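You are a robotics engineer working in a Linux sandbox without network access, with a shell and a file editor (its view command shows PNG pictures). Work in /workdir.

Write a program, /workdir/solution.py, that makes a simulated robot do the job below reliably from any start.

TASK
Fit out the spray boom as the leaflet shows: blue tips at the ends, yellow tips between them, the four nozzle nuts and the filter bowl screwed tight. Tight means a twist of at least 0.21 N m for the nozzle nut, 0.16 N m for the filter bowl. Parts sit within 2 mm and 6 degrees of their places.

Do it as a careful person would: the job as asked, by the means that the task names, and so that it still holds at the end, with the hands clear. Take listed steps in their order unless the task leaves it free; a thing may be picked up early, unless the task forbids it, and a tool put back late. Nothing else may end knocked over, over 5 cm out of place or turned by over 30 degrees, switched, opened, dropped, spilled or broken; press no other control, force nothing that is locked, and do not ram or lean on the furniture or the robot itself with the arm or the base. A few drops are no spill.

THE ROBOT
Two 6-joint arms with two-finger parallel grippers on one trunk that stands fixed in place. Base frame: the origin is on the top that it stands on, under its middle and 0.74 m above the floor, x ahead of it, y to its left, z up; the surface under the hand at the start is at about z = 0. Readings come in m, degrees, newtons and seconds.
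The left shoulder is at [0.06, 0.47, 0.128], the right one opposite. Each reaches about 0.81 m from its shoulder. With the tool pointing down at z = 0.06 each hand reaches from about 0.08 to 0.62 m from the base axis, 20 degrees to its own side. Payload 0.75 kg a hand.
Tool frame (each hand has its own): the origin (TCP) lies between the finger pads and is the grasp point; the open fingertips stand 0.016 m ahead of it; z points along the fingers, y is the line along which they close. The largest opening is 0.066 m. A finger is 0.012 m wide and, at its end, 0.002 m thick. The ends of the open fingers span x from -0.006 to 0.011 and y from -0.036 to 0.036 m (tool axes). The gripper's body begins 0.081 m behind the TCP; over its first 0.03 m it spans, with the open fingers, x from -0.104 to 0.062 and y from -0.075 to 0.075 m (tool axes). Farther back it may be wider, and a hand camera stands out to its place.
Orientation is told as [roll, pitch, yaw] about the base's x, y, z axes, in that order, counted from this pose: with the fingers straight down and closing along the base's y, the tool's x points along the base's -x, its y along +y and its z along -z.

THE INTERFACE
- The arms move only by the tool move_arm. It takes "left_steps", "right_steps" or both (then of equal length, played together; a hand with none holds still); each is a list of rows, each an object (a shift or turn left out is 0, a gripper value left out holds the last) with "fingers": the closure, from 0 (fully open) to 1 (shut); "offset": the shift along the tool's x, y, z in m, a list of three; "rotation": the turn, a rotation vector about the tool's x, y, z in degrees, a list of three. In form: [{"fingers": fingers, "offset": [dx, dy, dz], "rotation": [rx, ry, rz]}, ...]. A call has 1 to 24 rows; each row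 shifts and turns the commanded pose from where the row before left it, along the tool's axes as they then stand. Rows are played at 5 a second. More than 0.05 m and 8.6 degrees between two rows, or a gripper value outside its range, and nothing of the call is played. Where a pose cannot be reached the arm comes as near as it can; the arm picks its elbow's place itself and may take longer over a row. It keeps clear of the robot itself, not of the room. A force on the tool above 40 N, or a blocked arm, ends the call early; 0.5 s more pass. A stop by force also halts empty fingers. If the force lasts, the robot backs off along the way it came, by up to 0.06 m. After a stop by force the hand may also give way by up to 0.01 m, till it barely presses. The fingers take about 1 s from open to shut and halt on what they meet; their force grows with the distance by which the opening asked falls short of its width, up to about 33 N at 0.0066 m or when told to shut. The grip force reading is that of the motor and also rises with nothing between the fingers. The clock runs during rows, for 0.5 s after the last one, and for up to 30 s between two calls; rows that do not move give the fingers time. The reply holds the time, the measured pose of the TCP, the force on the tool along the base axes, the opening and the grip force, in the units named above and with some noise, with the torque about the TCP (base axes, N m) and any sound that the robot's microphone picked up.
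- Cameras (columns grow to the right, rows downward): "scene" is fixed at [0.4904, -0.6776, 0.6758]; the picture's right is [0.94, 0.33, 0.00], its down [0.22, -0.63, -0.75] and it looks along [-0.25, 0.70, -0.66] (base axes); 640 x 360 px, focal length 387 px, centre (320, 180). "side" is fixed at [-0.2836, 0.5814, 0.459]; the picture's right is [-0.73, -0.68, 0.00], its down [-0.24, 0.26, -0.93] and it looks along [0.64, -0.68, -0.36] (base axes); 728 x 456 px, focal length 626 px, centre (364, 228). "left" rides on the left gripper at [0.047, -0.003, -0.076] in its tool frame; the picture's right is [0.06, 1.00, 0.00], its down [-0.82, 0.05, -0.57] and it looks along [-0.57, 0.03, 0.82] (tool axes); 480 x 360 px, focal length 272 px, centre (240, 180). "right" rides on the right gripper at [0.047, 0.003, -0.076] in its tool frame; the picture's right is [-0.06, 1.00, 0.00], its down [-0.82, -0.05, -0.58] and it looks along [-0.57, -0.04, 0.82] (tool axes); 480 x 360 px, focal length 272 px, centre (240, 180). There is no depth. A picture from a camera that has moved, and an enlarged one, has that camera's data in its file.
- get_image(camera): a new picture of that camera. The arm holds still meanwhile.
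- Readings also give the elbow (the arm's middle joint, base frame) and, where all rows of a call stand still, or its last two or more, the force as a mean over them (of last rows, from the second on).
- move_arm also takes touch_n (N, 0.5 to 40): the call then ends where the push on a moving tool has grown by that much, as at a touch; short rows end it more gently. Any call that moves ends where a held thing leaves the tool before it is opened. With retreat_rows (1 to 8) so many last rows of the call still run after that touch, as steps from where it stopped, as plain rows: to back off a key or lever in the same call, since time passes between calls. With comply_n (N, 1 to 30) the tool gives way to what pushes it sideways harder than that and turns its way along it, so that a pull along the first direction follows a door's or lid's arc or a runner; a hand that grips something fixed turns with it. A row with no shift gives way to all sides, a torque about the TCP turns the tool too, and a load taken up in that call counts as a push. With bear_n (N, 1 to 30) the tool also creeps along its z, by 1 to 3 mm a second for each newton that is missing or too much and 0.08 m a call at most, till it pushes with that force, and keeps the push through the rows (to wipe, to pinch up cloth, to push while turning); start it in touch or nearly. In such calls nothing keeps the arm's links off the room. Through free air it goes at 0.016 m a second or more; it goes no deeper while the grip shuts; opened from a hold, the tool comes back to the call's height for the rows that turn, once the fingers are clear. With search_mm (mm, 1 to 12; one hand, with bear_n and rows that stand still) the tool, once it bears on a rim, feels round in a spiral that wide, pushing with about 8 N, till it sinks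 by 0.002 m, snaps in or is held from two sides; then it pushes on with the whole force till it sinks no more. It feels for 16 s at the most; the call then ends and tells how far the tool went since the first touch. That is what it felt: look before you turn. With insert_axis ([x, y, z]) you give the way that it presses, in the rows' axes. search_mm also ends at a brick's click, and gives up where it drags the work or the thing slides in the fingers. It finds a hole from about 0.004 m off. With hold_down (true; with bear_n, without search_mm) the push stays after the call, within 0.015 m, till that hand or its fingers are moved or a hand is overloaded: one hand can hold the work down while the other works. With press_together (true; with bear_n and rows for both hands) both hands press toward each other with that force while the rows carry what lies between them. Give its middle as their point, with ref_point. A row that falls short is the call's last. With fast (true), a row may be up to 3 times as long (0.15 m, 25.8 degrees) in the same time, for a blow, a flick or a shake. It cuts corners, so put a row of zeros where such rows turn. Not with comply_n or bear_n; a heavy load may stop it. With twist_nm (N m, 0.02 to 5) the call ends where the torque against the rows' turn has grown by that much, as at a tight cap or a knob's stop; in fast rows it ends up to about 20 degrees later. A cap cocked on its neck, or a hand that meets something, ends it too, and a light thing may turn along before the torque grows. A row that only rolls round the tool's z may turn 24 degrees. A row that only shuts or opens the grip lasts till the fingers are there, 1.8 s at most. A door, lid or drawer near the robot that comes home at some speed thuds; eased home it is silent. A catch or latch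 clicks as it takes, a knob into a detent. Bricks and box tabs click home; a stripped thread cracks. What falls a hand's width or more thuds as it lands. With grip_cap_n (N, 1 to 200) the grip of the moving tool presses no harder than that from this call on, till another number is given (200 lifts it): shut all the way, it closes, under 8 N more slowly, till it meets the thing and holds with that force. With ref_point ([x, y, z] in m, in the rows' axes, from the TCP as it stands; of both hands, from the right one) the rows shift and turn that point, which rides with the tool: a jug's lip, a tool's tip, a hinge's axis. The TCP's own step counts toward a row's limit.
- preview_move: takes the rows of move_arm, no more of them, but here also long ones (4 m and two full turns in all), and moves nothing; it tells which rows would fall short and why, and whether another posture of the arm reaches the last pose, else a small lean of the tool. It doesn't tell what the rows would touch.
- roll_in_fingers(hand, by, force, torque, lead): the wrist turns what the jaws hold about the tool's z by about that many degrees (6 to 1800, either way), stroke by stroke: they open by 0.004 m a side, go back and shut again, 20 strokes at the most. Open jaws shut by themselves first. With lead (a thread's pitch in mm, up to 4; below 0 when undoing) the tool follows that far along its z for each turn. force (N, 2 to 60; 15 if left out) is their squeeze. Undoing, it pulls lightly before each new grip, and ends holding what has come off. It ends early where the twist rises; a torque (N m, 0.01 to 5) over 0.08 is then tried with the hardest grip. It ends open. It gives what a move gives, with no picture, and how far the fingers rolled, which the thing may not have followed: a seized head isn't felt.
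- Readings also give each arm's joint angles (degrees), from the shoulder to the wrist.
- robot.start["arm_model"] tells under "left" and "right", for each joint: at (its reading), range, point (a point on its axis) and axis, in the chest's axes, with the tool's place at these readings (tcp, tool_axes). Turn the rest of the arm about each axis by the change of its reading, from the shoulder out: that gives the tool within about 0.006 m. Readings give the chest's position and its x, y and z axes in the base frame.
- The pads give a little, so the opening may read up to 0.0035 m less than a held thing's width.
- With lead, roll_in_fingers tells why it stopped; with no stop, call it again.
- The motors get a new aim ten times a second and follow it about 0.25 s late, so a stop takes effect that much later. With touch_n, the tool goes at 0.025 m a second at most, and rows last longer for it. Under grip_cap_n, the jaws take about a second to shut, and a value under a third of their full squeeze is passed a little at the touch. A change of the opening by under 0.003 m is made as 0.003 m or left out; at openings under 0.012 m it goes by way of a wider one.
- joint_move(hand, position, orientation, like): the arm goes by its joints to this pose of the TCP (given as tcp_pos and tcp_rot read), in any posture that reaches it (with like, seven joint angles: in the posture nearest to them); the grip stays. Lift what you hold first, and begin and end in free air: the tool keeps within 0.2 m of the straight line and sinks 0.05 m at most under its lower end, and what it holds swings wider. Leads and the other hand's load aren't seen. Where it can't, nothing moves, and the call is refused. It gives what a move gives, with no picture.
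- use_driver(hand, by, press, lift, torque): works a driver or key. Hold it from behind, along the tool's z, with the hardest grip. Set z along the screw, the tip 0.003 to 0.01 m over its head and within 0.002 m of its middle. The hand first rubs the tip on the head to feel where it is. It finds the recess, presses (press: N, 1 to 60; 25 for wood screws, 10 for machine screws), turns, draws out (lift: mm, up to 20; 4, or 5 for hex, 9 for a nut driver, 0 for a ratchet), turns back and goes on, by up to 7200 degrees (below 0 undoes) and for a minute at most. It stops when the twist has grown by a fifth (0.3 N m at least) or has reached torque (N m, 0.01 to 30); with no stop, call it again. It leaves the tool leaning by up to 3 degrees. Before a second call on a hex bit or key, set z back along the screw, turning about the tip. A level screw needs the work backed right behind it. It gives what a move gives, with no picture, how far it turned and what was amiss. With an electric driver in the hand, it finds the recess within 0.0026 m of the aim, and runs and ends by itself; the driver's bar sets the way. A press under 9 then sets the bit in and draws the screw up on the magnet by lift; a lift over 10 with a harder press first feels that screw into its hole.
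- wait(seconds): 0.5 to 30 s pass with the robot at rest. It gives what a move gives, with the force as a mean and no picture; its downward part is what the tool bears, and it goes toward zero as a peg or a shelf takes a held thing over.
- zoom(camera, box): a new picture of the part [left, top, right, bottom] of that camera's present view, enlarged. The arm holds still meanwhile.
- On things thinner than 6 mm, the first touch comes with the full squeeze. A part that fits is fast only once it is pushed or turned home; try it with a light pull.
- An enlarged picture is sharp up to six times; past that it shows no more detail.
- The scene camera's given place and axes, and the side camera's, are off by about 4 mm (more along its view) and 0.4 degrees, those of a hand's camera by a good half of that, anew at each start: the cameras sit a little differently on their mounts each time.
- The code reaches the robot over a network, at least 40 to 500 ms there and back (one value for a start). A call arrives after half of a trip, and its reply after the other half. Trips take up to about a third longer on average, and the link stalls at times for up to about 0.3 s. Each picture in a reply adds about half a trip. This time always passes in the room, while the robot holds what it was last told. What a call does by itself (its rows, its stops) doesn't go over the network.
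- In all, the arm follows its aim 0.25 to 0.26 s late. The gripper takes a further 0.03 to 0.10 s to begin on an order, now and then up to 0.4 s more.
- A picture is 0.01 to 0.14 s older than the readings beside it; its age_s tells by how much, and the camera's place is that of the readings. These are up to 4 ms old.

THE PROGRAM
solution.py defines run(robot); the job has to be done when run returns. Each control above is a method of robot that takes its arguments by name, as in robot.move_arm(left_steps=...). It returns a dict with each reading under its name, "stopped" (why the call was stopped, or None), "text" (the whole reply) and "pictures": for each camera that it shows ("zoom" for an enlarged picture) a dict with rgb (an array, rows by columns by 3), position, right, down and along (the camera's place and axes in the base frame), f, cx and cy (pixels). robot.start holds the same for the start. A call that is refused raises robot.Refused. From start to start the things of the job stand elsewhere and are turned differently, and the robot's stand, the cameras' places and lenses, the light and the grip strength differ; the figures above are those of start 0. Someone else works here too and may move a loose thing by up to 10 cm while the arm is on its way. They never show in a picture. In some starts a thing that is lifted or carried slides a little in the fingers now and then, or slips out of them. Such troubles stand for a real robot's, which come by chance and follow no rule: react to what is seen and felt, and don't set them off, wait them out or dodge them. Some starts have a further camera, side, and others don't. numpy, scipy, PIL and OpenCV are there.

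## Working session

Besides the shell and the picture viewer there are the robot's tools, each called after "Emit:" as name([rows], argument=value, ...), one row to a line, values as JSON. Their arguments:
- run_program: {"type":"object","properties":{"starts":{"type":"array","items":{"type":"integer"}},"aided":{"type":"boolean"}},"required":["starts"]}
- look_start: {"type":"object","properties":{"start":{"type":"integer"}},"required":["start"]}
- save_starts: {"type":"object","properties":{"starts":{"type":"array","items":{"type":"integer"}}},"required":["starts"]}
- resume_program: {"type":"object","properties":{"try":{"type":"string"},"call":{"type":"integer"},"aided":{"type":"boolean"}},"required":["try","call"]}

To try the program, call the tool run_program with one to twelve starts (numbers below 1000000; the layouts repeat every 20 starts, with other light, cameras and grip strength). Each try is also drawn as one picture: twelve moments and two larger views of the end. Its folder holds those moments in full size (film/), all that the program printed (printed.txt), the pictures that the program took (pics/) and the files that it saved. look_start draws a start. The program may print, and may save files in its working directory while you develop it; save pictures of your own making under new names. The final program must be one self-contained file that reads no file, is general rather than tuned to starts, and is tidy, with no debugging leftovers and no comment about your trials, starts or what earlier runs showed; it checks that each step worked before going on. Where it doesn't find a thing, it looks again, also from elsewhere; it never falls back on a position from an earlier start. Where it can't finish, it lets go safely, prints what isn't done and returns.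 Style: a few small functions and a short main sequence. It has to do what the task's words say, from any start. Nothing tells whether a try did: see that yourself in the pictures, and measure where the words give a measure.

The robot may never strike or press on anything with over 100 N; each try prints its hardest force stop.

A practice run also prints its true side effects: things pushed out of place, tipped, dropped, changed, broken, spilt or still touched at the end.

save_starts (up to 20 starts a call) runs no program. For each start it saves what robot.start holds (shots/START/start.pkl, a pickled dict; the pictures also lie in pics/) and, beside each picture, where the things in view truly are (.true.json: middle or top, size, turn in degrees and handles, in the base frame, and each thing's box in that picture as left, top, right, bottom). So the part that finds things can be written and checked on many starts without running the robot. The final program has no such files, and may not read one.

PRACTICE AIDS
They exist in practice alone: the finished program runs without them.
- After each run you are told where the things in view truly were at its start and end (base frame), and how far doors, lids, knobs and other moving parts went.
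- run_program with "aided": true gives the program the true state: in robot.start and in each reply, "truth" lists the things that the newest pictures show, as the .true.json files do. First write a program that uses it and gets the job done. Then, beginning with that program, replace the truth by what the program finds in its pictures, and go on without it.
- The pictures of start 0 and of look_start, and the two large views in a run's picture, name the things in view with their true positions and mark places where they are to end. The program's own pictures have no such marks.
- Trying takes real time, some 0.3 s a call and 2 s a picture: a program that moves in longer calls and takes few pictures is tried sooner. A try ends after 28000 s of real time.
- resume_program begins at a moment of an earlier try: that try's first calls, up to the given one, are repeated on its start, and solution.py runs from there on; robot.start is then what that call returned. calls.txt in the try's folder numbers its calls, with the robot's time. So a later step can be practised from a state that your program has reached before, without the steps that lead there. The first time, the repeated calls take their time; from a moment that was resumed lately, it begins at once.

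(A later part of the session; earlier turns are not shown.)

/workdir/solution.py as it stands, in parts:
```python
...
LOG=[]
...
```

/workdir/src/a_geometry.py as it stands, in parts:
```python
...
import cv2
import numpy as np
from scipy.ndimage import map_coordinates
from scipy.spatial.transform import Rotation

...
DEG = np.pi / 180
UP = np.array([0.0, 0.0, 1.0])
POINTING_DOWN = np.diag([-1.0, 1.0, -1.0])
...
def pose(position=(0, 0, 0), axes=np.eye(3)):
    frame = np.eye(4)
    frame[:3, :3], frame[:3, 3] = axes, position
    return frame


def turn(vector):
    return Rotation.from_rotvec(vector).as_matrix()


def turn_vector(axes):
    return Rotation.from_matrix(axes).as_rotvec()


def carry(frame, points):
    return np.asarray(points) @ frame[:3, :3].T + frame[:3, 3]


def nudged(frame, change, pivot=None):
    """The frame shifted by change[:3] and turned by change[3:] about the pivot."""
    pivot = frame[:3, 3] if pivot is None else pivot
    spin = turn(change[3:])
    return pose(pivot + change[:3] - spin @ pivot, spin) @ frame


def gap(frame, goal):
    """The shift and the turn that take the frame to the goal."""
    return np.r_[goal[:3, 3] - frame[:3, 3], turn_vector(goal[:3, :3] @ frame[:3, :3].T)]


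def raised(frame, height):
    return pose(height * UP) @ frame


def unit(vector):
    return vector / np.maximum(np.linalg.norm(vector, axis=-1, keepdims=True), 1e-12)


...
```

View /workdir/v/a.png

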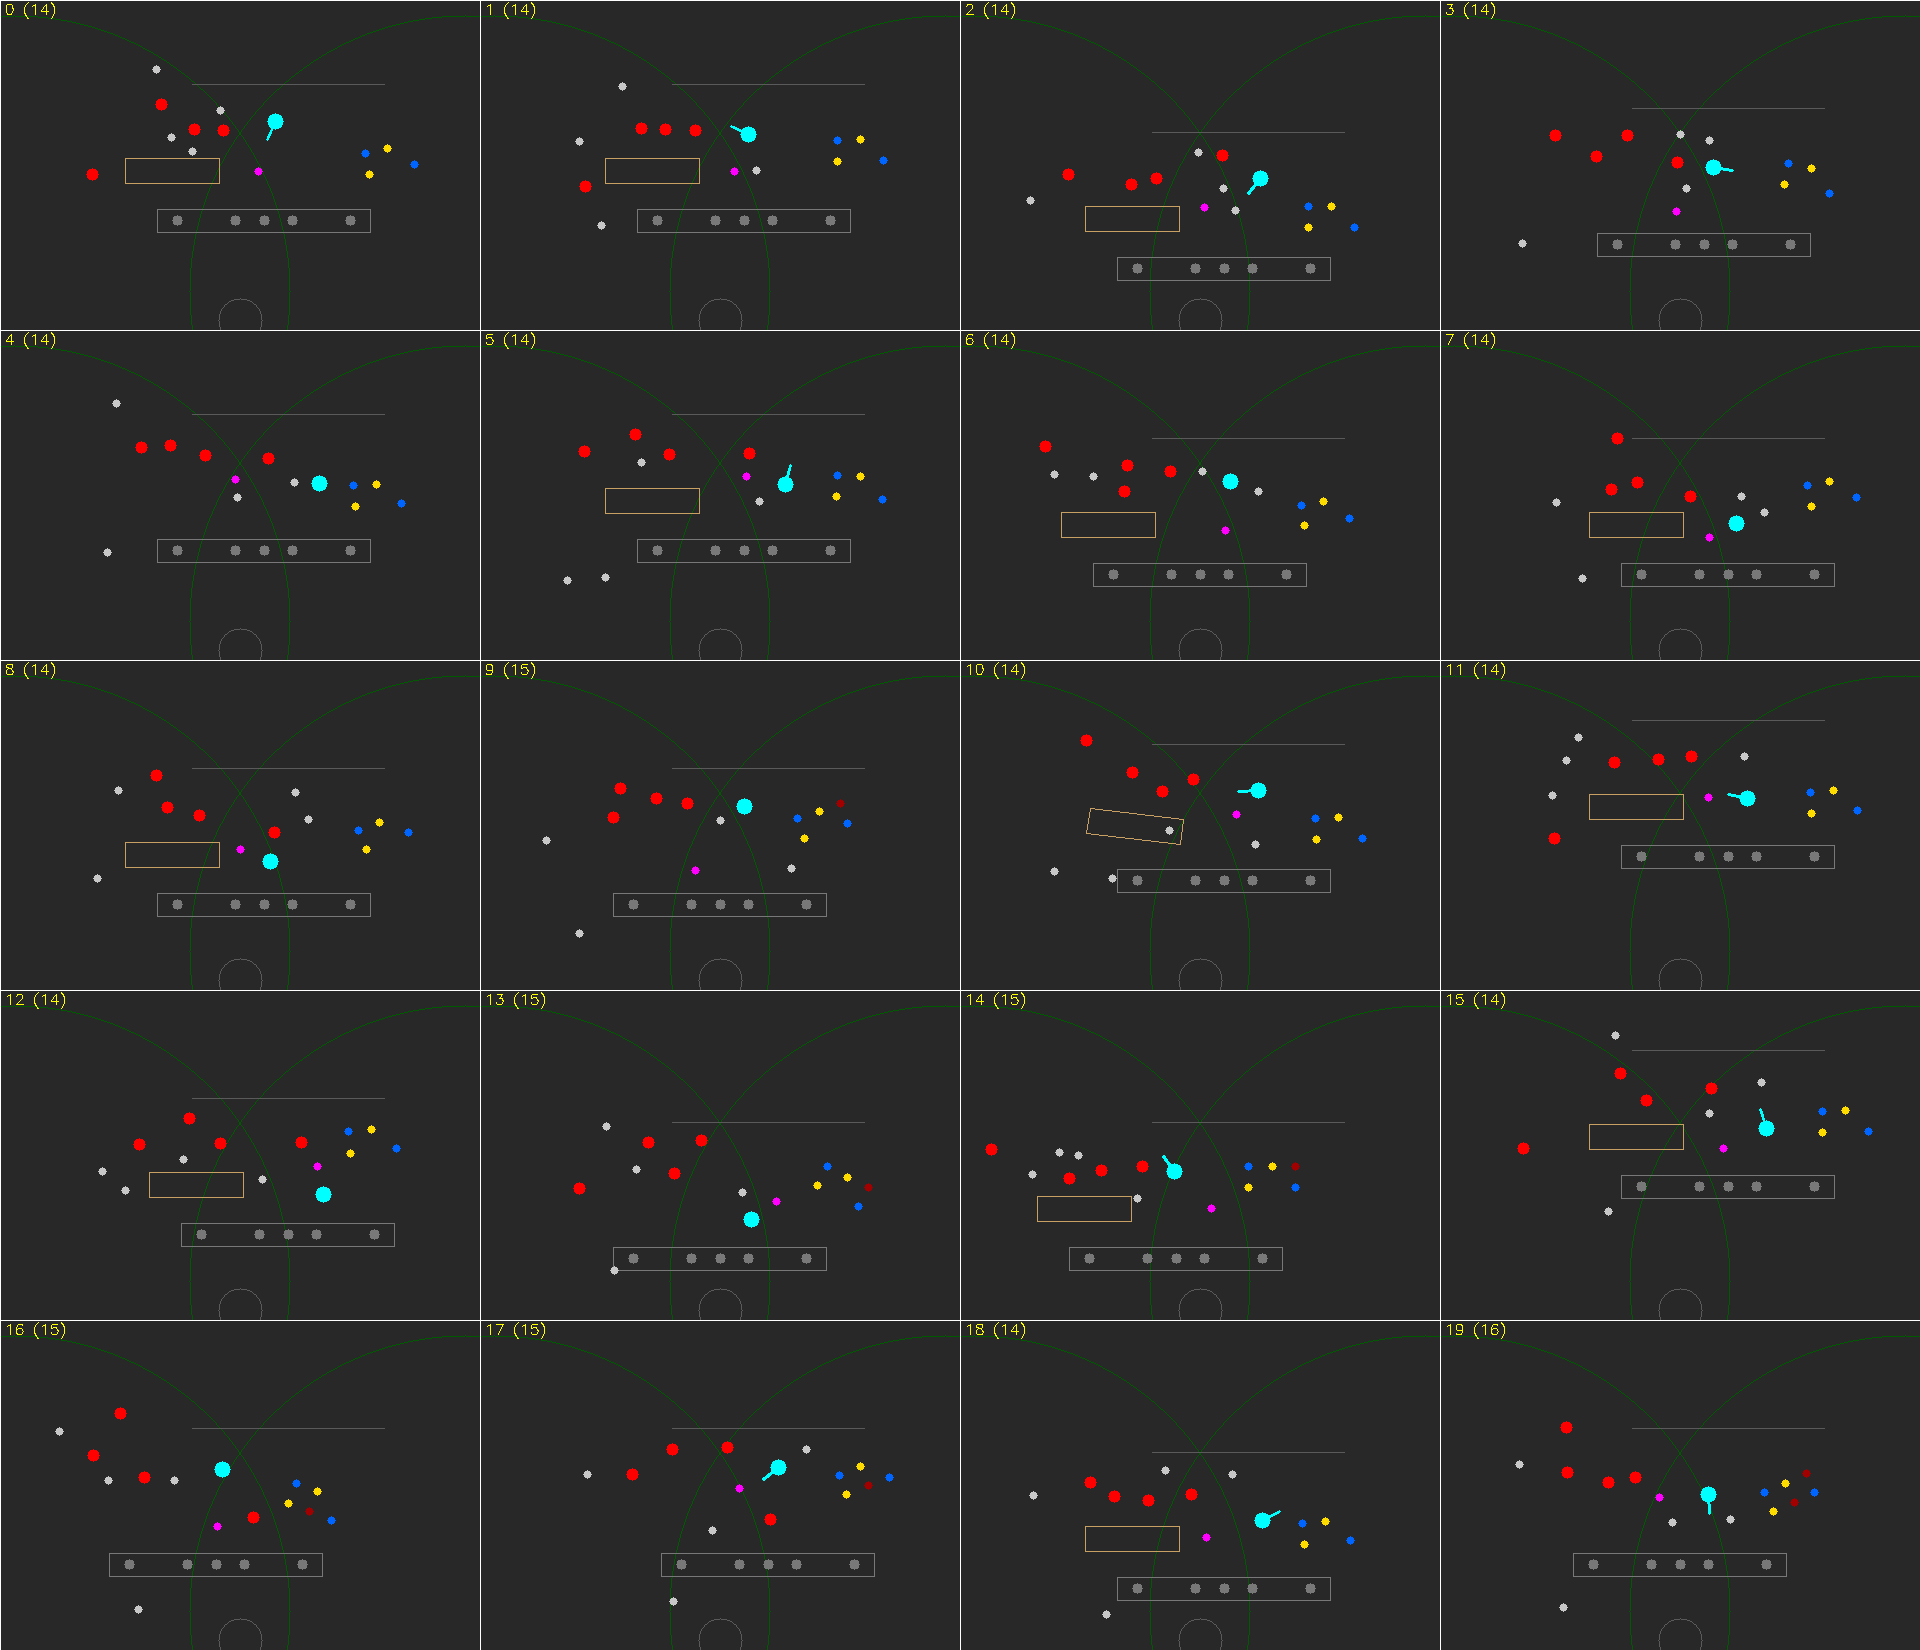

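```bash
cd /workdir && python3 - <<'E'
import re
s=open('src/a_geometry.py').read()
s=s.replace('''def turn(vector):
    return Rotation.from_rotvec(vector).as_matrix()
''','''def turn(vector):
    return cv2.Rodrigues(np.asarray(vector, float))[0]
''')
s=s.replace("import numpy as np\n","import numpy as np\nfrom numpy.linalg import inv, norm\n")
open('src/a_geometry.py','w').write(s)
E
sed -i 's/np\.linalg\.norm/norm/g' src/a_geometry.py src/c_fit.py
cat > src/d_arm.py <<'E'
# ---------------------------------------------------------------- the arms

JOINTS = [0, 1, 3, 4, 5, 6]
SLACK = np.array([0.12, 0.7, 0.45, 0.12, 0.25, 0.15]) * DEG
FULL_OPENING = 0.066


class Chain:
    """One arm's joints, from the model that the robot gives."""

    def __init__(self, start, name):
        model, chest = start["arm_model"][name], np.array(start["chest position"])
        self.home, self.limits = np.radians(model["at"])[JOINTS], np.radians(model["range"])[JOINTS]
        self.points, self.axes = np.array(model["point"])[JOINTS] + chest, unit(np.array(model["axis"])[JOINTS])
        self.tool = pose(chest + model["tcp"], Rotation.from_matrix(np.transpose(model["tool_axes"])).as_matrix())

    def forward(self, angles):
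        """The tool's pose at these angles, and how it moves with each of them."""
        frame, axes, points = np.eye(4), [], []
        for axis, point, angle in zip(self.axes, self.points, angles - self.home):
            axes.append(frame[:3, :3] @ axis)
            points.append(carry(frame, point))
            spin = turn(axis * angle)
            frame = frame @ pose(point - spin @ point, spin)
        frame = frame @ self.tool
        return frame, np.c_[np.cross(axes, frame[:3, 3] - points), axes].T

    def solve(self, goal, angles):
        """The angles near the given ones that bring the tool nearest to the goal."""
        for _ in range(40):
            frame, slopes = self.forward(angles)
            step = np.linalg.solve(slopes.T @ slopes + 1e-5 * np.eye(6), slopes.T @ gap(frame, goal))
            angles = angles + step / max(1, np.abs(step).max() / 0.4)
            if np.abs(step).max() < 1e-5:
                break
        return angles

    def posture(self, goal):
        angles = self.solve(goal, self.home)
        angles[5] = (angles[5] + np.pi) % (2 * np.pi) - np.pi
        return angles


def camera_frame(picture):
    axes = np.c_[picture["right"], picture["down"], picture["along"]]
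    return pose(picture["position"], Rotation.from_matrix(axes).as_matrix())


class Arm:
    """An arm, moved in terms of where its tool truly is."""

    def __init__(self, robot, name):
        self.robot, self.name, self.chain = robot, name, Chain(robot.start, name)
        self.note(robot.start)
        self.given_mount = inv(self.reading) @ camera_frame(robot.start["pictures"][name])
        self.mount = self.given_mount
        self.error = np.zeros(6)
        self.aim, self.play = self.reading, np.zeros(6)

    @property
    def tool(self):
        return nudged(self.reading, self.error)

    def note(self, reply):
        axes = Rotation.from_euler("xyz", reply[self.name + "_tcp_rot"], degrees=True).as_matrix()
        self.reading = pose(reply[self.name + "_tcp_pos"], axes @ POINTING_DOWN)
        self.angles = np.radians(reply[self.name + "_joint angles"])[JOINTS]
        self.opening = reply[self.name + "_width"]
        self.reply = reply
        return reply

    def send(self, aims, **options):
        rows = []
        for aim in aims:
            step, self.aim = inv(self.aim) @ aim, aim
            rows.append({"offset": step[:3, 3].tolist(), "rotation": (turn_vector(step[:3, :3]) / DEG).tolist()})
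        for first in range(0, len(rows), 24):
            reply = self.note(self.robot.move_arm(**{self.name + "_steps": rows[first:first + 24]}, **options))
            if reply["stopped"]:
                break
        return reply

    def follow(self, path, **options):
        """Pass through these tool poses. Each joint is sent ahead by its sag and by its slack."""
        angles = self.chain.solve(self.reading, self.angles)
        sag = self.chain.solve(self.aim, angles) - angles - SLACK * self.play
        aims = []
        for frame in path:
            before, angles = angles, self.chain.solve(nudged(frame, -self.error), angles)
            self.play = np.clip(self.play + (angles - before) / (0.02 * DEG), -1, 1)
            aims.append(self.chain.forward(angles + sag + SLACK * self.play)[0])
        return self.send(aims, **options)

    def line(self, goal, stride):
        """Poses on the straight way to the goal, easing in and out, with the wrist inside its range."""
        start, first = self.tool, self.chain.solve(self.tool, self.angles)
        last = self.chain.posture(goal)
        swept = np.abs(last - first)
        count = int(1.5 * max(norm(gap(start, goal)[:3]) / stride, (swept[[0, 3, 4, 5]].sum()) / (7 * DEG))) + 1
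        shares = (1 - np.cos(np.arange(1, count + 1) / count * np.pi)) / 2
        return [pose(start[:3, 3] + s * (goal - start)[:3, 3], self.chain.forward(first + s * (last - first))[0][:3, :3])
                for s in shares]

    def go(self, goal, stride=0.03, **options):
        return self.follow(self.line(goal, stride), **options)

    def fingers(self, opening, **options):
        row = {"fingers": float(np.clip(1 - opening / FULL_OPENING, 0, 1))}
        return self.note(self.robot.move_arm(**{self.name + "_steps": [row]}, **options))


def down(x, y, z, yaw=0, pitch=0):
    return pose([x, y, z], turn(yaw * DEG * UP) @ turn([0, pitch * DEG, 0]) @ POINTING_DOWN)


E
cat > build.py <<'E'
import sys,glob
s=''.join(open(f).read() for f in sorted(glob.glob('/workdir/src/[a-y]_*.py')))
s+=open(sys.argv[1] if len(sys.argv)>1 else '/workdir/src/z_main.py').read()
open('/workdir/solution.py','w').write(s)
compile(s,'solution.py','exec')
print(len(s.splitlines()),'lines')
E
mkdir -p exp; cat > exp/e1.py <<'E'
import pickle
np.set_printoptions(linewidth=200,suppress=True,precision=2)
def run(robot):
    L,R=Arm(robot,'left'),Arm(robot,'right')
    f=open('log.txt','w'); LOG=[]
    for a,s in((L,1),(R,-1)):
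        r=robot.joint_move(hand=a.name,position=[.25,s*.42,.22],orientation=[0,0,0]); a.note(r); a.aim=down(.25,s*.42,.22)
    rng=np.random.default_rng(1)
    a=R
    for k in range(8):
        g=down(rng.uniform(.12,.28),rng.uniform(-.28,.02),.15,rng.choice([0,90,-90]))
        for name,goal in[('far',g),('again',g),('down',raised(g,-.02)),('again',raised(g,-.02)),('side',pose(np.r_[rng.normal(size=2)*.002,0])@raised(g,-.025)),('again',None),('again',None),('up',g)]:
            if goal is None: goal=last
            last=goal
            p0=a.play.copy()
            r=a.go(goal,.03 if name=='far' else .006)
            q=a.chain.solve(a.reading,a.angles)
            e=gap(goal,a.tool); lag=(a.chain.solve(a.aim,q)-q)/DEG
            LOG.append((k,name,goal,a.reading,a.aim,q,lag,a.play.copy(),p0))
            print(k,f'{name:6}',e[:3]*1000,e[3:]/DEG,'lag',lag,'play',a.play.round(1),r['stopped'],r['clock'],file=f)
    pickle.dump(LOG,open('log.pkl','wb'))
E
python3 build.py exp/e1.py
```

```text
438 lines
```

Emit:
run_program(starts=[0,7])

```text
start 0: the program ran to its end; ended at 136 s after 68 calls; force stops 0; side effects: none; picture: runs/011_start0/film.png
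truly, at the start (base frame, m): tip strainer middle [0.521, 0.175, 0.015], turned 32.0 degrees; blue spray tip middle [0.323, -0.364, 0.016], turned -79.0 degrees; tip strainer middle [0.351, 0.1, 0.015], turned -24.0 degrees; yellow spray tip middle [0.304, -0.27, 0.016], turned -78.0 degrees; tip strainer middle [0.437, 0.041, 0.015], turned 9.0 degrees; yellow spray tip middle [0.357, -0.308, 0.016], turned -76.0 degrees; tip strainer middle [0.381, 0.142, 0.015], turned 130.0 degrees; blue spray tip middle [0.347, -0.261, 0.016], turned -81.0 degrees; line filter middle [0.31, -0.039, 0.021], turned -129.0 degrees; nozzle nut middle [0.303, 0.307, 0.01], turned -105.0 degrees; nozzle nut middle [0.449, 0.163, 0.01], turned -73.0 degrees; nozzle nut middle [0.396, 0.094, 0.01], turned -81.0 degrees; nozzle nut middle [0.394, 0.034, 0.01], turned -85.0 degrees; filter bowl middle [0.413, -0.074, 0.018], turned 156.0 degrees; spray boom middle [0.22, -0.05, 0.039], turned -90.0 degrees; strainer board middle [0.31, 0.14, 0.007], turned -90.0 degrees
truly, at the end (base frame, m): tip strainer middle [0.521, 0.175, 0.015], turned 32.0 degrees; blue spray tip middle [0.323, -0.364, 0.016], turned -79.0 degrees; tip strainer middle [0.351, 0.1, 0.015], turned -24.0 degrees; yellow spray tip middle [0.304, -0.27, 0.016], turned -78.0 degrees; tip strainer middle [0.437, 0.041, 0.015], turned 9.0 degrees; yellow spray tip middle [0.357, -0.308, 0.016], turned -76.0 degrees; tip strainer middle [0.381, 0.142, 0.015], turned 130.0 degrees; blue spray tip middle [0.347, -0.261, 0.016], turned -81.0 degrees; line filter middle [0.31, -0.039, 0.021], turned -129.0 degrees; nozzle nut middle [0.303, 0.307, 0.01], turned -105.0 degrees; nozzle nut middle [0.449, 0.163, 0.01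], turned -73.0 degrees; nozzle nut middle [0.396, 0.094, 0.01], turned -81.0 degrees; nozzle nut middle [0.394, 0.034, 0.01], turned -85.0 degrees; filter bowl middle [0.413, -0.074, 0.018], turned 156.0 degrees; spray boom middle [0.22, -0.05, 0.039], turned -90.0 degrees; strainer board middle [0.31, 0.14, 0.007], turned -90.0 degrees

start 7: the program ran to its end; ended at 110 s after 68 calls; force stops 0; side effects: none; picture: runs/011_start7/film.png
truly, at the start (base frame, m): tip strainer middle [0.32, -0.128, 0.015], turned -46.0 degrees; blue spray tip middle [0.318, -0.367, 0.016], turned -79.0 degrees; tip strainer middle [0.287, -0.176, 0.015], turned 55.0 degrees; yellow spray tip middle [0.299, -0.273, 0.016], turned -79.0 degrees; tip strainer middle [0.148, 0.203, 0.015], turned -116.0 degrees; yellow spray tip middle [0.352, -0.312, 0.016], turned -77.0 degrees; tip strainer middle [0.307, 0.257, 0.015], turned 50.0 degrees; blue spray tip middle [0.342, -0.265, 0.016], turned -81.0 degrees; line filter middle [0.234, -0.062, 0.021], turned -111.0 degrees; nozzle nut middle [0.44, 0.13, 0.01], turned 53.0 degrees; nozzle nut middle [0.335, 0.143, 0.01], turned -166.0 degrees; nozzle nut middle [0.349, 0.088, 0.01], turned -75.0 degrees; nozzle nut middle [0.32, -0.021, 0.01], turned -107.0 degrees; filter bowl middle [0.264, -0.118, 0.025], turned -59.0 degrees; strainer board middle [0.26, 0.09, 0.007], turned -90.0 degrees; leaflet middle [0.514, -0.222, 0.133], turned -88.0 degrees
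truly, at the end (base frame, m): tip strainer middle [0.32, -0.128, 0.015], turned -46.0 degrees; blue spray tip middle [0.318, -0.367, 0.016], turned -79.0 degrees; tip strainer middle [0.287, -0.176, 0.015], turned 55.0 degrees; yellow spray tip middle [0.299, -0.273, 0.016], turned -79.0 degrees; tip strainer middle [0.148, 0.203, 0.015], turned -116.0 degrees; yellow spray tip middle [0.352, -0.312, 0.016], turned -77.0 degrees; tip strainer middle [0.307, 0.257, 0.015], turned 50.0 degrees; blue spray tip middle [0.342, -0.265, 0.016], turned -81.0 degrees; line filter middle [0.234, -0.062, 0.021], turned -111.0 degrees; nozzle nut middle [0.44, 0.13, 0.01], turned 53.0 degrees; nozzle nut middle [0.335, 0.143, 0.01], turned -166.0 degrees; nozzle nut middle [0.349, 0.088, 0.01], turned -75.0 degrees; nozzle nut middle [0.32, -0.021, 0.01], turned -107.0 degrees; filter bowl middle [0.264, -0.118, 0.025], turned -59.0 degrees; spray boom middle [0.17, -0.1, 0.039], turned -90.0 degrees; strainer board middle [0.26, 0.09, 0.007], turned -90.0 degrees
```

```bash
cd /workdir; cat runs/011_start0/log.txt; head -24 runs/011_start7/log.txt
```

```text
0 far    [ 1.71 -1.14 -6.5 ] [-1.   0.5 -0.3] lag [ 0.22 -0.64 -0.38  0.05 -0.24  0.16] play [ 1.   1.  -1.   0.9  1.   1. ] None 11.4
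0 again  [ 0.51  0.36 -2.7 ] [ 0.1 -0.1 -0.1] lag [ 0.23 -2.09  0.08 -0.11 -0.13  0.08] play [ 1. -1.  1. -1. -1.  1.] None 12.8
0 down   [-1.99 -1.04  1.  ] [0.  0.  0.3] lag [ 0.05 -0.31 -0.35  0.13 -0.07 -0.11] play [ 1.  1.  1.  1. -1. -1.] None 14.8
0 again  [1.41 0.36 1.4 ] [0.1 0.  0. ] lag [-0.04 -0.37 -0.88  0.1   0.22  0.35] play [-1.  1. -1.  1.  1.  1.] None 16.0
0 side   [-0.39  0.35  0.4 ] [ 0.2 -0.  -0.1] lag [ 0.17 -0.26 -0.09 -0.13 -0.1   0.22] play [ 1.   1.   1.  -0.4 -1.   1. ] None 17.4
0 again  [-0.39  0.75  0.7 ] [-0.2  0.1 -0.2] lag [-0.07 -0.56 -0.36 -0.23 -0.14 -0.32] play [-0.6  1.  -1.  -1.   1.  -1. ] None 18.6
0 again  [ 0.41 -0.25 -3.3 ] [-0.3 -0.1  0.2] lag [-0.14 -2.22  0.34 -0.05 -0.45 -0.16] play [-1. -1.  1. -1. -1. -1.] None 19.7
0 up     [-1.09 -1.14  2.  ] [0.  0.  0.2] lag [-0.22 -1.87 -0.75  0.19 -0.1  -0.05] play [-1. -1. -1.  1.  1. -1.] None 22.2
1 far    [ 1.27 -2.31 -0.7 ] [ 0.3  0.1 -0.3] lag [ 0.33 -1.33 -0.81  0.01  0.08  0.29] play [ 1. -1.  1.  1. -1.  1.] None 23.6
1 again  [-1.33 -0.01  1.2 ] [ 0.2 -0.3  0.1] lag [ 0.07  0.37 -1.95  0.    0.79  0.1 ] play [ 1.  1. -1. -1.  1.  1.] None 24.8
1 down   [0.77 1.69 0.4 ] [-0.1 -0.   0.1] lag [-0.15 -0.04 -0.33  0.27 -0.11 -0.09] play [-1.  1.  1.  1. -1. -1.] None 26.9
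1 again  [-0.13  1.29 -1.6 ] [ 0.   0.2 -0.2] lag [-0.   -1.78 -0.12  0.07 -0.04  0.07] play [ 0. -1.  1.  1. -1.  1.] None 28.1
1 side   [-1.19  0.16  2.6 ] [-0.   0.1  0.3] lag [-0.23 -0.26  0.2  -0.26 -0.51 -0.01] play [-1.  1.  1. -1. -1. -1.] None 29.3
1 again  [ 0.31 -0.14 -0.6 ] [ 0.1 -0.  -0.1] lag [-0.18 -0.21  0.   -0.29 -0.27  0.25] play [-1.  1.  1. -1. -1.  1.] None 30.5
1 again  [0.51 0.26 0.1 ] [-0.3 -0.1 -0.2] lag [ 0.03 -0.46 -0.49 -0.11 -0.19 -0.32] play [ 1.  1. -1. -1.  1. -1.] None 31.8
1 up     [ 0.27 -0.01  0.3 ] [0.2 0.  0.2] lag [ 0.09 -1.73 -0.63  0.07  0.01 -0.05] play [ 1. -1. -1.  1.  1. -1.] None 34.1
2 far    [ 0.99 -0.95 -0.8 ] [-0.  -0.3 -0.1] lag [ 0.1  -1.58 -0.1   0.14 -0.22  0.1 ] play [ 1. -1.  1. -1. -1.  1.] None 39.8
2 again  [-0.71 -1.15  0.1 ] [-0.1  0.  -0.1] lag [ 0.02 -0.   -1.23  0.39  0.24 -0.38] play [ 1.  1. -1.  1.  1. -1.] None 41.1
2 down   [-0.01  1.75  0.  ] [-0.   0.3  0.1] lag [-0.11 -0.35  0.18  0.08 -0.47 -0.1 ] play [-1.  1.  1.  1. -1. -1.] None 43.3
2 again  [ 0.59  0.45 -0.8 ] [ 0.  -0.1  0. ] lag [ 0.15 -1.88  0.2  -0.05 -0.35  0.2 ] play [ 1. -1.  1. -1. -1.  1.] None 44.4
2 side   [0.86 0.47 0.7 ] [ 0.3 -0.2 -0. ] lag [ 0.18 -1.09  0.15  0.35 -0.1   0.19] play [ 1.  -0.1  1.   1.  -1.   1. ] None 45.7
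2 again  [-0.64 -0.83 -0.3 ] [ 0.   0.2 -0.1] lag [ 0.21 -0.21 -1.01  0.14  0.49  0.1 ] play [ 1.   1.  -1.   1.   1.   0.6] None 47.0
2 again  [0.06 0.27 1.5 ] [-0.2  0.1 -0.1] lag [ 0.25 -0.32 -0.55 -0.17 -0.07 -0.09] play [ 1.   1.  -1.  -1.   1.  -0.4] None 48.2
2 up     [ 0.19 -0.55 -0.9 ] [-0.1 -0.2  0.1] lag [-0.06 -1.7  -0.75  0.05  0.04 -0.18] play [-1. -1. -1. -1.  1. -1.] None 50.4
3 far    [-1.11  0.35  0.9 ] [ 0.7  0.1 -0.2] lag [-0.07 -1.25 -0.21 -0.04  0.08 -0.31] play [-1. -1.  1.  1. -1. -1.] None 61.1
3 again  [ 0.99  0.05 -1.2 ] [-0.3 -0.2  0.3] lag [-0.08 -0.12 -1.03  0.02  0.55 -0.1 ] play [-1.  1. -1. -1.  1. -1.] None 62.2
3 down   [ 0.89 -1.35 -0.6 ] [-0.2  0.1 -0.1] lag [ 0.15 -0.12 -0.26  0.22 -0.05  0.34] play [-1.  1.  1.  1. -1.  1.] None 64.2
3 again  [-0.61  0.15 -1.2 ] [ 0.  0. -0.] lag [ 0.28 -0.18 -1.32  0.03  0.18  0.24] play [ 1.   1.  -1.  -0.6 -1.   1. ] None 65.3
3 side   [-0.69  0.54  0.2 ] [ 0.1 -0.  -0. ] lag [-0.08 -0.16 -0.4  -0.01  0.24 -0.17] play [-1.   1.   1.  -0.7 -1.  -1. ] None 66.5
3 again  [ 0.51 -0.26 -0.8 ] [-0.2  0.1 -0. ] lag [ 0.04 -0.34 -0.35 -0.08  0.64 -0.05] play [-1.  1.  1. -1.  1. -1.] None 67.6
3 again  [-0.39 -1.06  0.6 ] [-0.2 -0.1  0. ] lag [ 0.18 -1.59 -0.4   0.08 -0.11  0.1 ] play [ 1. -1.  1. -1. -1.  1.] None 68.8
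3 up     [-0.01  0.55  2.5 ] [ 0.5 -0.  -0. ] lag [-0.   -1.27 -1.2   0.16  0.44 -0.1 ] play [-1. -1. -1.  1.  1. -1.] None 71.2
4 far    [0.65 1.11 3.1 ] [ 0.5 -0.2  0.5] lag [ 0.04 -0.98  0.03 -0.06 -0.13  0.73] play [-1.  -1.   1.  -1.  -0.9  1. ] None 76.2
4 again  [-0.25 -0.79 -1.9 ] [-0.4  0.  -0.7] lag [ 0.16  0.22 -0.15  0.2  -0.14 -0.09] play [ 0.8  1.   1.   0.1 -1.   1. ] None 77.3
4 down   [-0.75  1.31 -0.9 ] [-0.3  0.4  0.4] lag [-0.08 -0.3   0.19  0.02 -0.38  0.08] play [-1.  1.  1.  1. -1. -1.] None 79.3
4 again  [-0.65 -0.19  1.4 ] [ 0.4 -0.  -0.4] lag [-0.1  -1.28  0.06 -0.36 -0.28  0.01] play [-1. -1.  1. -1. -1.  1.] None 80.5
4 side   [ 0.6  -1.38 -2.  ] [-0.4 -0.2  0.2] lag [ 0.11 -0.02 -0.21 -0.02 -0.19 -0.24] play [ 1.  1.  1. -1. -1. -1.] None 81.8
4 again  [0.2  0.52 2.3 ] [ 0.2 -0.1 -0.1] lag [-0.02 -1.22 -0.85  0.26  0.07 -0.07] play [-0. -1. -1.  1.  1.  1.] None 83.0
4 again  [-0.1   1.12 -2.2 ] [ 0.1  0.1 -0.1] lag [-0.13 -0.13 -0.08  0.12  0.07 -0.42] play [-0.9  1.   1.   1.  -1.  -1. ] None 84.2
4 up     [ 0.15 -1.69  2.5 ] [ 0.2 -0.1  0. ] lag [-0.03 -0.96 -1.05 -0.09  0.29 -0.31] play [-1. -1. -1. -1.  1. -1.] None 86.5
5 far    [-1.52 -0.8  -6.5 ] [-0.7  0.3  0.6] lag [-0.15  0.14 -1.77 -0.03  0.54  0.47] play [-1.   1.  -1.  -0.7  1.   1. ] None 92.3
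5 again  [0.98 1.2  1.3 ] [-0.  -0.1 -0.3] lag [-0.14 -1.68 -0.77  0.2   0.01  0.18] play [-1.  -1.  -1.   0.4  1.   1. ] None 93.6
5 down   [-0.22 -0.6  -3.8 ] [-0.4  0.3 -0.3] lag [-0.04 -1.99 -0.05  0.15 -0.48 -0.37] play [-0.6 -1.   1.   1.  -1.  -1. ] None 95.8
5 again  [0.18 0.   0.2 ] [0.2 0.1 0.3] lag [ 0.23 -1.88 -1.11 -0.26 -0.23  0.02] play [ 1.  -1.  -1.  -1.  -0.8 -1. ] None 97.0
5 side   [-0.04  0.05  0.1 ] [-0.2 -0.2 -0.2] lag [ 0.12 -1.98 -0.01  0.   -0.49 -0.  ] play [ 1. -1.  1. -1. -1.  1.] None 98.3
5 again  [-0.94 -0.25 -0.8 ] [ 0.  -0.1  0.2] lag [-0.23 -1.79 -0.5   0.33 -0.16 -0.22] play [-1. -1.  1.  1. -1. -1.] None 99.5
5 again  [-0.84  0.25  4.6 ] [0.3 0.1 0.2] lag [-0.25 -0.11 -1.01  0.12 -0.09  0.27] play [-1.  1. -1.  1.  1.  1.] None 100.6
5 up     [ 1.68 -0.6  -2.5 ] [ 0.2 -0.1 -0. ] lag [-0.06  0.11 -1.87 -0.11  0.77  0.16] play [-1.  1. -1. -1.  1. -1.] None 102.7
6 far    [0.5 1.4 5.9] [ 0.5 -0.2 -0.6] lag [ 0.17 -0.9  -0.15  0.05  0.1  -0.45] play [ 1.  -1.   1.   0.5  1.  -1. ] None 108.5
6 again  [-0.1  0.7 -2.7] [-0.1 -0.   0.3] lag [-0.03  0.17 -0.39  0.02  0.08 -0.27] play [ 0.3  1.   1.  -0.1 -1.  -1. ] None 109.8
6 down   [ 0.7 -1.   1.5] [-0.4  0.1 -0.2] lag [-0.01  0.12 -0.04  0.23 -0.63 -0.02] play [-1.  1.  1.  1. -1.  1.] None 111.8
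6 again  [ 0.3 -0.2  1.4] [ 0.8 -0.2  0.1] lag [ 0.42 -0.63 -0.37  0.08 -0.15  0.02] play [ 1. -1.  1.  1. -1. -1.] None 112.9
6 side   [-0.36  0.77 -1.5 ] [-0.4  0.1  0.1] lag [ 0.23  0.28 -1.11 -0.09 -0.22  0.21] play [ 1.  1. -1. -1. -1.  1.] None 114.2
6 again  [0.14 0.67 1.9 ] [ 0.4 -0.1  0.1] lag [ 0.01 -0.83 -0.09  0.08 -0.22  0.05] play [-1. -1.  1.  1. -1. -1.] None 115.4
6 again  [-0.26 -1.33 -2.3 ] [-0.4  0.  -0.4] lag [ 0.09  0.4  -0.4   0.   -0.08 -0.16] play [ 0.1  1.   1.  -1.  -0.9  1. ] None 116.8
6 up     [0.2 1.1 3.9] [0.2 0.  0.4] lag [-0.04 -0.88 -0.64  0.16 -0.21 -0.03] play [-1. -1. -1.  1.  1. -1.] None 119.1
7 far    [-1.36 -1.2  -7.2 ] [-0.8  0.3 -0.1] lag [ 0.1   0.03 -1.28 -0.08  0.07  0.06] play [ 1.  1. -1. -1.  1.  1.] None 124.7
7 again  [ 1.04  1.1  -1.  ] [-0.  -0.1 -0.1] lag [-0.11 -1.65 -1.04  0.01  0.15 -0.32] play [-1. -1. -1. -1.  1. -1.] None 126.1
7 down   [-0.16 -0.5  -1.1 ] [0.1 0.  0.2] lag [ 0.11 -0.13 -0.55  0.22  0.03 -0.1 ] play [ 0.6  1.   1.   1.  -1.  -1. ] None 128.0
7 again  [-0.16 -0.4   0.7 ] [-0.1  0.1  0.2] lag [ 0.17 -0.11 -1.35 -0.06  0.27  0.44] play [ 1.   1.  -1.  -0.8  1.   1. ] None 129.2
7 side   [0.26 1.8  0.3 ] [ 0.1 -0.  -0.3] lag [-0.1  -0.38 -0.87 -0.12 -0.34 -0.19] play [-1.  1. -1. -1. -1. -1.] None 130.6
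7 again  [-0.24 -1.7  -2.6 ] [-0.2  0.1  0.2] lag [-0.04 -1.71 -0.58 -0.14 -0.02  0.07] play [-1. -1.  1. -1. -1. -1.] None 131.9
7 again  [-0.34 -0.1   0.4 ] [ 0.1 -0.1 -0.4] lag [ 0.13 -0.17 -1.62 -0.08  0.61 -0.1 ] play [ 1.  1. -1. -1.  1.  1.] None 133.0
7 up     [-0.16  0.4   1.8 ] [ 0.3 -0.2  0.2] lag [ 0.06 -1.33 -1.63  0.24  0.74 -0.28] play [ 1. -1. -1.  1.  1. -1.] None 135.5
0 far    [ 1.51 -1.64 -5.8 ] [-0.7  0.1 -0.1] lag [ 0.07 -0.31 -0.93 -0.03  0.21 -0.01] play [ 1.  1. -1. -1.  1.  1.] None 9.8
0 again  [ 0.51 -0.54 -1.7 ] [-0.4  0.3 -0.2] lag [ 0.21 -2.02 -0.73  0.04 -0.14 -0.05] play [ 1. -1. -1.  1.  1.  1.] None 10.8
0 down   [-0.69  0.66 -1.1 ] [ 0.3 -0.2  0.3] lag [ 0.07 -0.48 -0.28 -0.1   0.01 -0.21] play [ 1.  1.  1. -1. -1. -1.] None 12.4
0 again  [0.11 0.16 3.1 ] [ 0.  -0.1  0.2] lag [-0.2  -0.43 -0.68  0.24 -0.02  0.25] play [-1.  1. -1.  1.  1.  1.] None 13.2
0 side   [ 0.51 -0.55 -1.9 ] [ 0.1  0.2 -0.3] lag [ 0.2  -0.36 -0.25  0.02 -0.07  0.14] play [ 1.  1.  1.  1. -1.  1.] None 14.6
0 again  [0.51 0.15 0.7 ] [ 0.1  0.1 -0.1] lag [ 0.3  -0.35 -1.03 -0.35  0.37 -0.14] play [ 1.  1. -1. -1.  1. -1.] None 15.3
0 again  [-0.79 -0.25 -2.  ] [-0.1 -0.3  0.3] lag [ 0.1  -0.32 -0.58 -0.03  0.27  0.04] play [ 1.   1.   1.  -1.  -1.  -0.2] None 16.1
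0 up     [-1.19  0.56  1.5 ] [-0.1  0.   0. ] lag [-0.3  -1.83 -1.01  0.24  0.31 -0.25] play [-1. -1. -1.  1.  1. -1.] None 18.1
1 far    [ 0.97 -0.51  0.4 ] [ 0.1  0.1 -0.1] lag [ 0.12 -1.72 -0.19  0.12 -0.14  0.16] play [ 1. -1.  1.  1. -1.  1.] None 19.1
1 again  [0.17 0.49 1.1 ] [ 0.1 -0.  -0.1] lag [ 0.14 -0.33 -0.86 -0.15  0.24  0.08] play [ 1.  1. -1. -1.  1.  1.] None 19.9
1 down   [-0.33 -0.31 -0.3 ] [-0.1 -0.1  0.2] lag [ 0.06 -0.31 -0.05 -0.03 -0.26 -0.13] play [ 1.  1.  1. -1. -1. -1.] None 21.6
1 again  [-0.13  0.39  0.3 ] [ 0.  -0.1  0.1] lag [-0.25 -0.35 -0.84  0.31 -0.3   0.18] play [-1.   1.  -1.   1.  -0.9  1. ] None 22.4
1 side   [ 0.41 -0.14 -0.2 ] [-0.   0.3  0.1] lag [-0.08 -0.41  0.12  0.02 -0.39  0.22] play [-1.  1.  1.  1. -1. -1.] None 23.4
1 again  [ 0.91 -1.24 -1.3 ] [ 0.1 -0.  -0.4] lag [ 0.33 -1.62 -0.43 -0.25  0.07  0.29] play [ 1. -1.  1. -1. -1.  1.] None 24.2
1 again  [1.11 0.36 2.1 ] [ 0.2 -0.2  0.2] lag [ 0.39 -0.09 -1.12 -0.11  0.48  0.22] play [ 1.  1. -1. -1.  1. -1.] None 24.9
1 up     [-0.43 -0.11 -1.9 ] [-0.1  0.1  0.1] lag [ 0.37 -1.59 -1.34  0.06  0.67  0.61] play [ 1. -1. -1.  1.  1.  1.] None 26.7
2 far    [-1.41  0.15  1.4 ] [ 0.1 -0.2  0.3] lag [ 0.09 -1.44 -0.38  0.    0.09  0.6 ] play [ 1. -1.  1. -1. -1.  1.] None 32.1
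2 again  [-1.21 -0.15 -0.6 ] [-0.1  0.1 -0.3] lag [-0.27 -0.07 -0.45  0.16  0.08  0.09] play [-1.   1.   1.   1.  -1.   0.3] None 32.9
2 down   [0.59 1.05 0.8 ] [-0.3 -0.1 -0.4] lag [-0.28 -0.42  0.21  0.07 -0.52 -0.55] play [-1.  1.  1. -1. -1. -1.] None 34.5
2 again  [-0.31 -0.85 -0.7 ] [0.4 0.  0.4] lag [-0.27 -1.44 -0.48  0.24  0.19 -0.13] play [-1. -1.  1.  1. -1. -1.] None 35.3
2 side   [ 1.56 -0.53 -0.4 ] [-0.2  0.1 -0.2] lag [ 0.22 -0.14 -0.41 -0.07  0.01  0.25] play [ 1.  1.  1. -1. -1.  1.] None 36.2
2 again  [-0.24 -0.03 -0.3 ] [-0.1  0.1 -0.2] lag [ 0.23 -1.62 -0.36 -0.16 -0.08  0.08] play [ 1. -1.  1. -1. -1.  1.] None 37.0
2 again  [-0.24  0.37 -0.2 ] [-0.   0.1  0. ] lag [ 0.24 -1.7  -0.28 -0.26 -0.09 -0.19] play [ 1. -1.  1. -1. -1. -1.] None 37.8
2 up     [-0.41  0.15  1.4 ] [ 0.2 -0.2  0.6] lag [-0.14 -1.51 -1.17 -0.09  0.44  0.24] play [-1. -1. -1. -1.  1. -1.] None 39.8
```

```bash
cd /workdir && cat > exp/e2.py <<'E'
import pickle
np.set_printoptions(linewidth=200,suppress=True,precision=2)
def run(robot):
    L,R=Arm(robot,'left'),Arm(robot,'right')
    f=open('log.txt','w'); LOG=[]
    for a,s in((L,1),(R,-1)):
        r=robot.joint_move(hand=a.name,position=[.25,s*.42,.22],orientation=[0,0,0]); a.note(r); a.aim=down(.25,s*.42,.22)
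    a=R
    a.go(down(.207,-.11,.13)); a.go(down(.207,-.11,.12))
    qc=a.chain.solve(a.aim,a.angles)
    for k in range(30):
        dq=np.array([.08,0,0,0,0,0])*DEG if k<14 else np.zeros(6) if k<18 else np.array([0,.1,0,0,0,0])*DEG
        qc=qc+dq
        r=a.send([a.chain.forward(qc)[0]])
        p=robot.zoom(camera='right',box=[160,60,320,180])['pictures']['zoom']
        q=a.chain.solve(a.reading,a.angles)
        LOG.append((qc,q,a.angles,a.reading,p))
        print(k,a.reading[:3,3]*1000,(camera_frame(p)@inv(a.given_mount))[:3,3]*1000,'lag',(qc-q)/DEG,'lagj',(qc-a.angles)/DEG,file=f)
    pickle.dump(LOG,open('log.pkl','wb'))
E
python3 build.py exp/e2.py
```

```text
436 lines
```

Emit:
run_program(starts=[0])

```text
start 0: the program ran to its end; ended at 68 s after 65 calls; force stops 0; side effects: none; picture: runs/012_start0/film.png
truly, at the start (base frame, m): tip strainer middle [0.521, 0.175, 0.015], turned 32.0 degrees; blue spray tip middle [0.323, -0.364, 0.016], turned -79.0 degrees; tip strainer middle [0.351, 0.1, 0.015], turned -24.0 degrees; yellow spray tip middle [0.304, -0.27, 0.016], turned -78.0 degrees; tip strainer middle [0.437, 0.041, 0.015], turned 9.0 degrees; yellow spray tip middle [0.357, -0.308, 0.016], turned -76.0 degrees; tip strainer middle [0.381, 0.142, 0.015], turned 130.0 degrees; blue spray tip middle [0.347, -0.261, 0.016], turned -81.0 degrees; line filter middle [0.31, -0.039, 0.021], turned -129.0 degrees; nozzle nut middle [0.303, 0.307, 0.01], turned -105.0 degrees; nozzle nut middle [0.449, 0.163, 0.01], turned -73.0 degrees; nozzle nut middle [0.396, 0.094, 0.01], turned -81.0 degrees; nozzle nut middle [0.394, 0.034, 0.01], turned -85.0 degrees; filter bowl middle [0.413, -0.074, 0.018], turned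 156.0 degrees; spray boom middle [0.22, -0.05, 0.039], turned -90.0 degrees; strainer board middle [0.31, 0.14, 0.007], turned -90.0 degrees
truly, at the end (base frame, m): tip strainer middle [0.521, 0.175, 0.015], turned 32.0 degrees; blue spray tip middle [0.323, -0.364, 0.016], turned -79.0 degrees; tip strainer middle [0.351, 0.1, 0.015], turned -24.0 degrees; yellow spray tip middle [0.304, -0.27, 0.016], turned -78.0 degrees; tip strainer middle [0.437, 0.041, 0.015], turned 9.0 degrees; yellow spray tip middle [0.357, -0.308, 0.016], turned -76.0 degrees; tip strainer middle [0.381, 0.142, 0.015], turned 130.0 degrees; blue spray tip middle [0.347, -0.261, 0.016], turned -81.0 degrees; line filter middle [0.31, -0.039, 0.021], turned -129.0 degrees; nozzle nut middle [0.303, 0.307, 0.01], turned -105.0 degrees; nozzle nut middle [0.449, 0.163, 0.01], turned -73.0 degrees; nozzle nut middle [0.396, 0.094, 0.01], turned -81.0 degrees; nozzle nut middle [0.394, 0.034, 0.01], turned -85.0 degrees; filter bowl middle [0.413, -0.074, 0.018], turned 156.0 degrees; spray boom middle [0.22, -0.05, 0.039], turned -90.0 degrees; red spray tip middle [0.314, -0.317, 0.016], turned -78.0 degrees
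```

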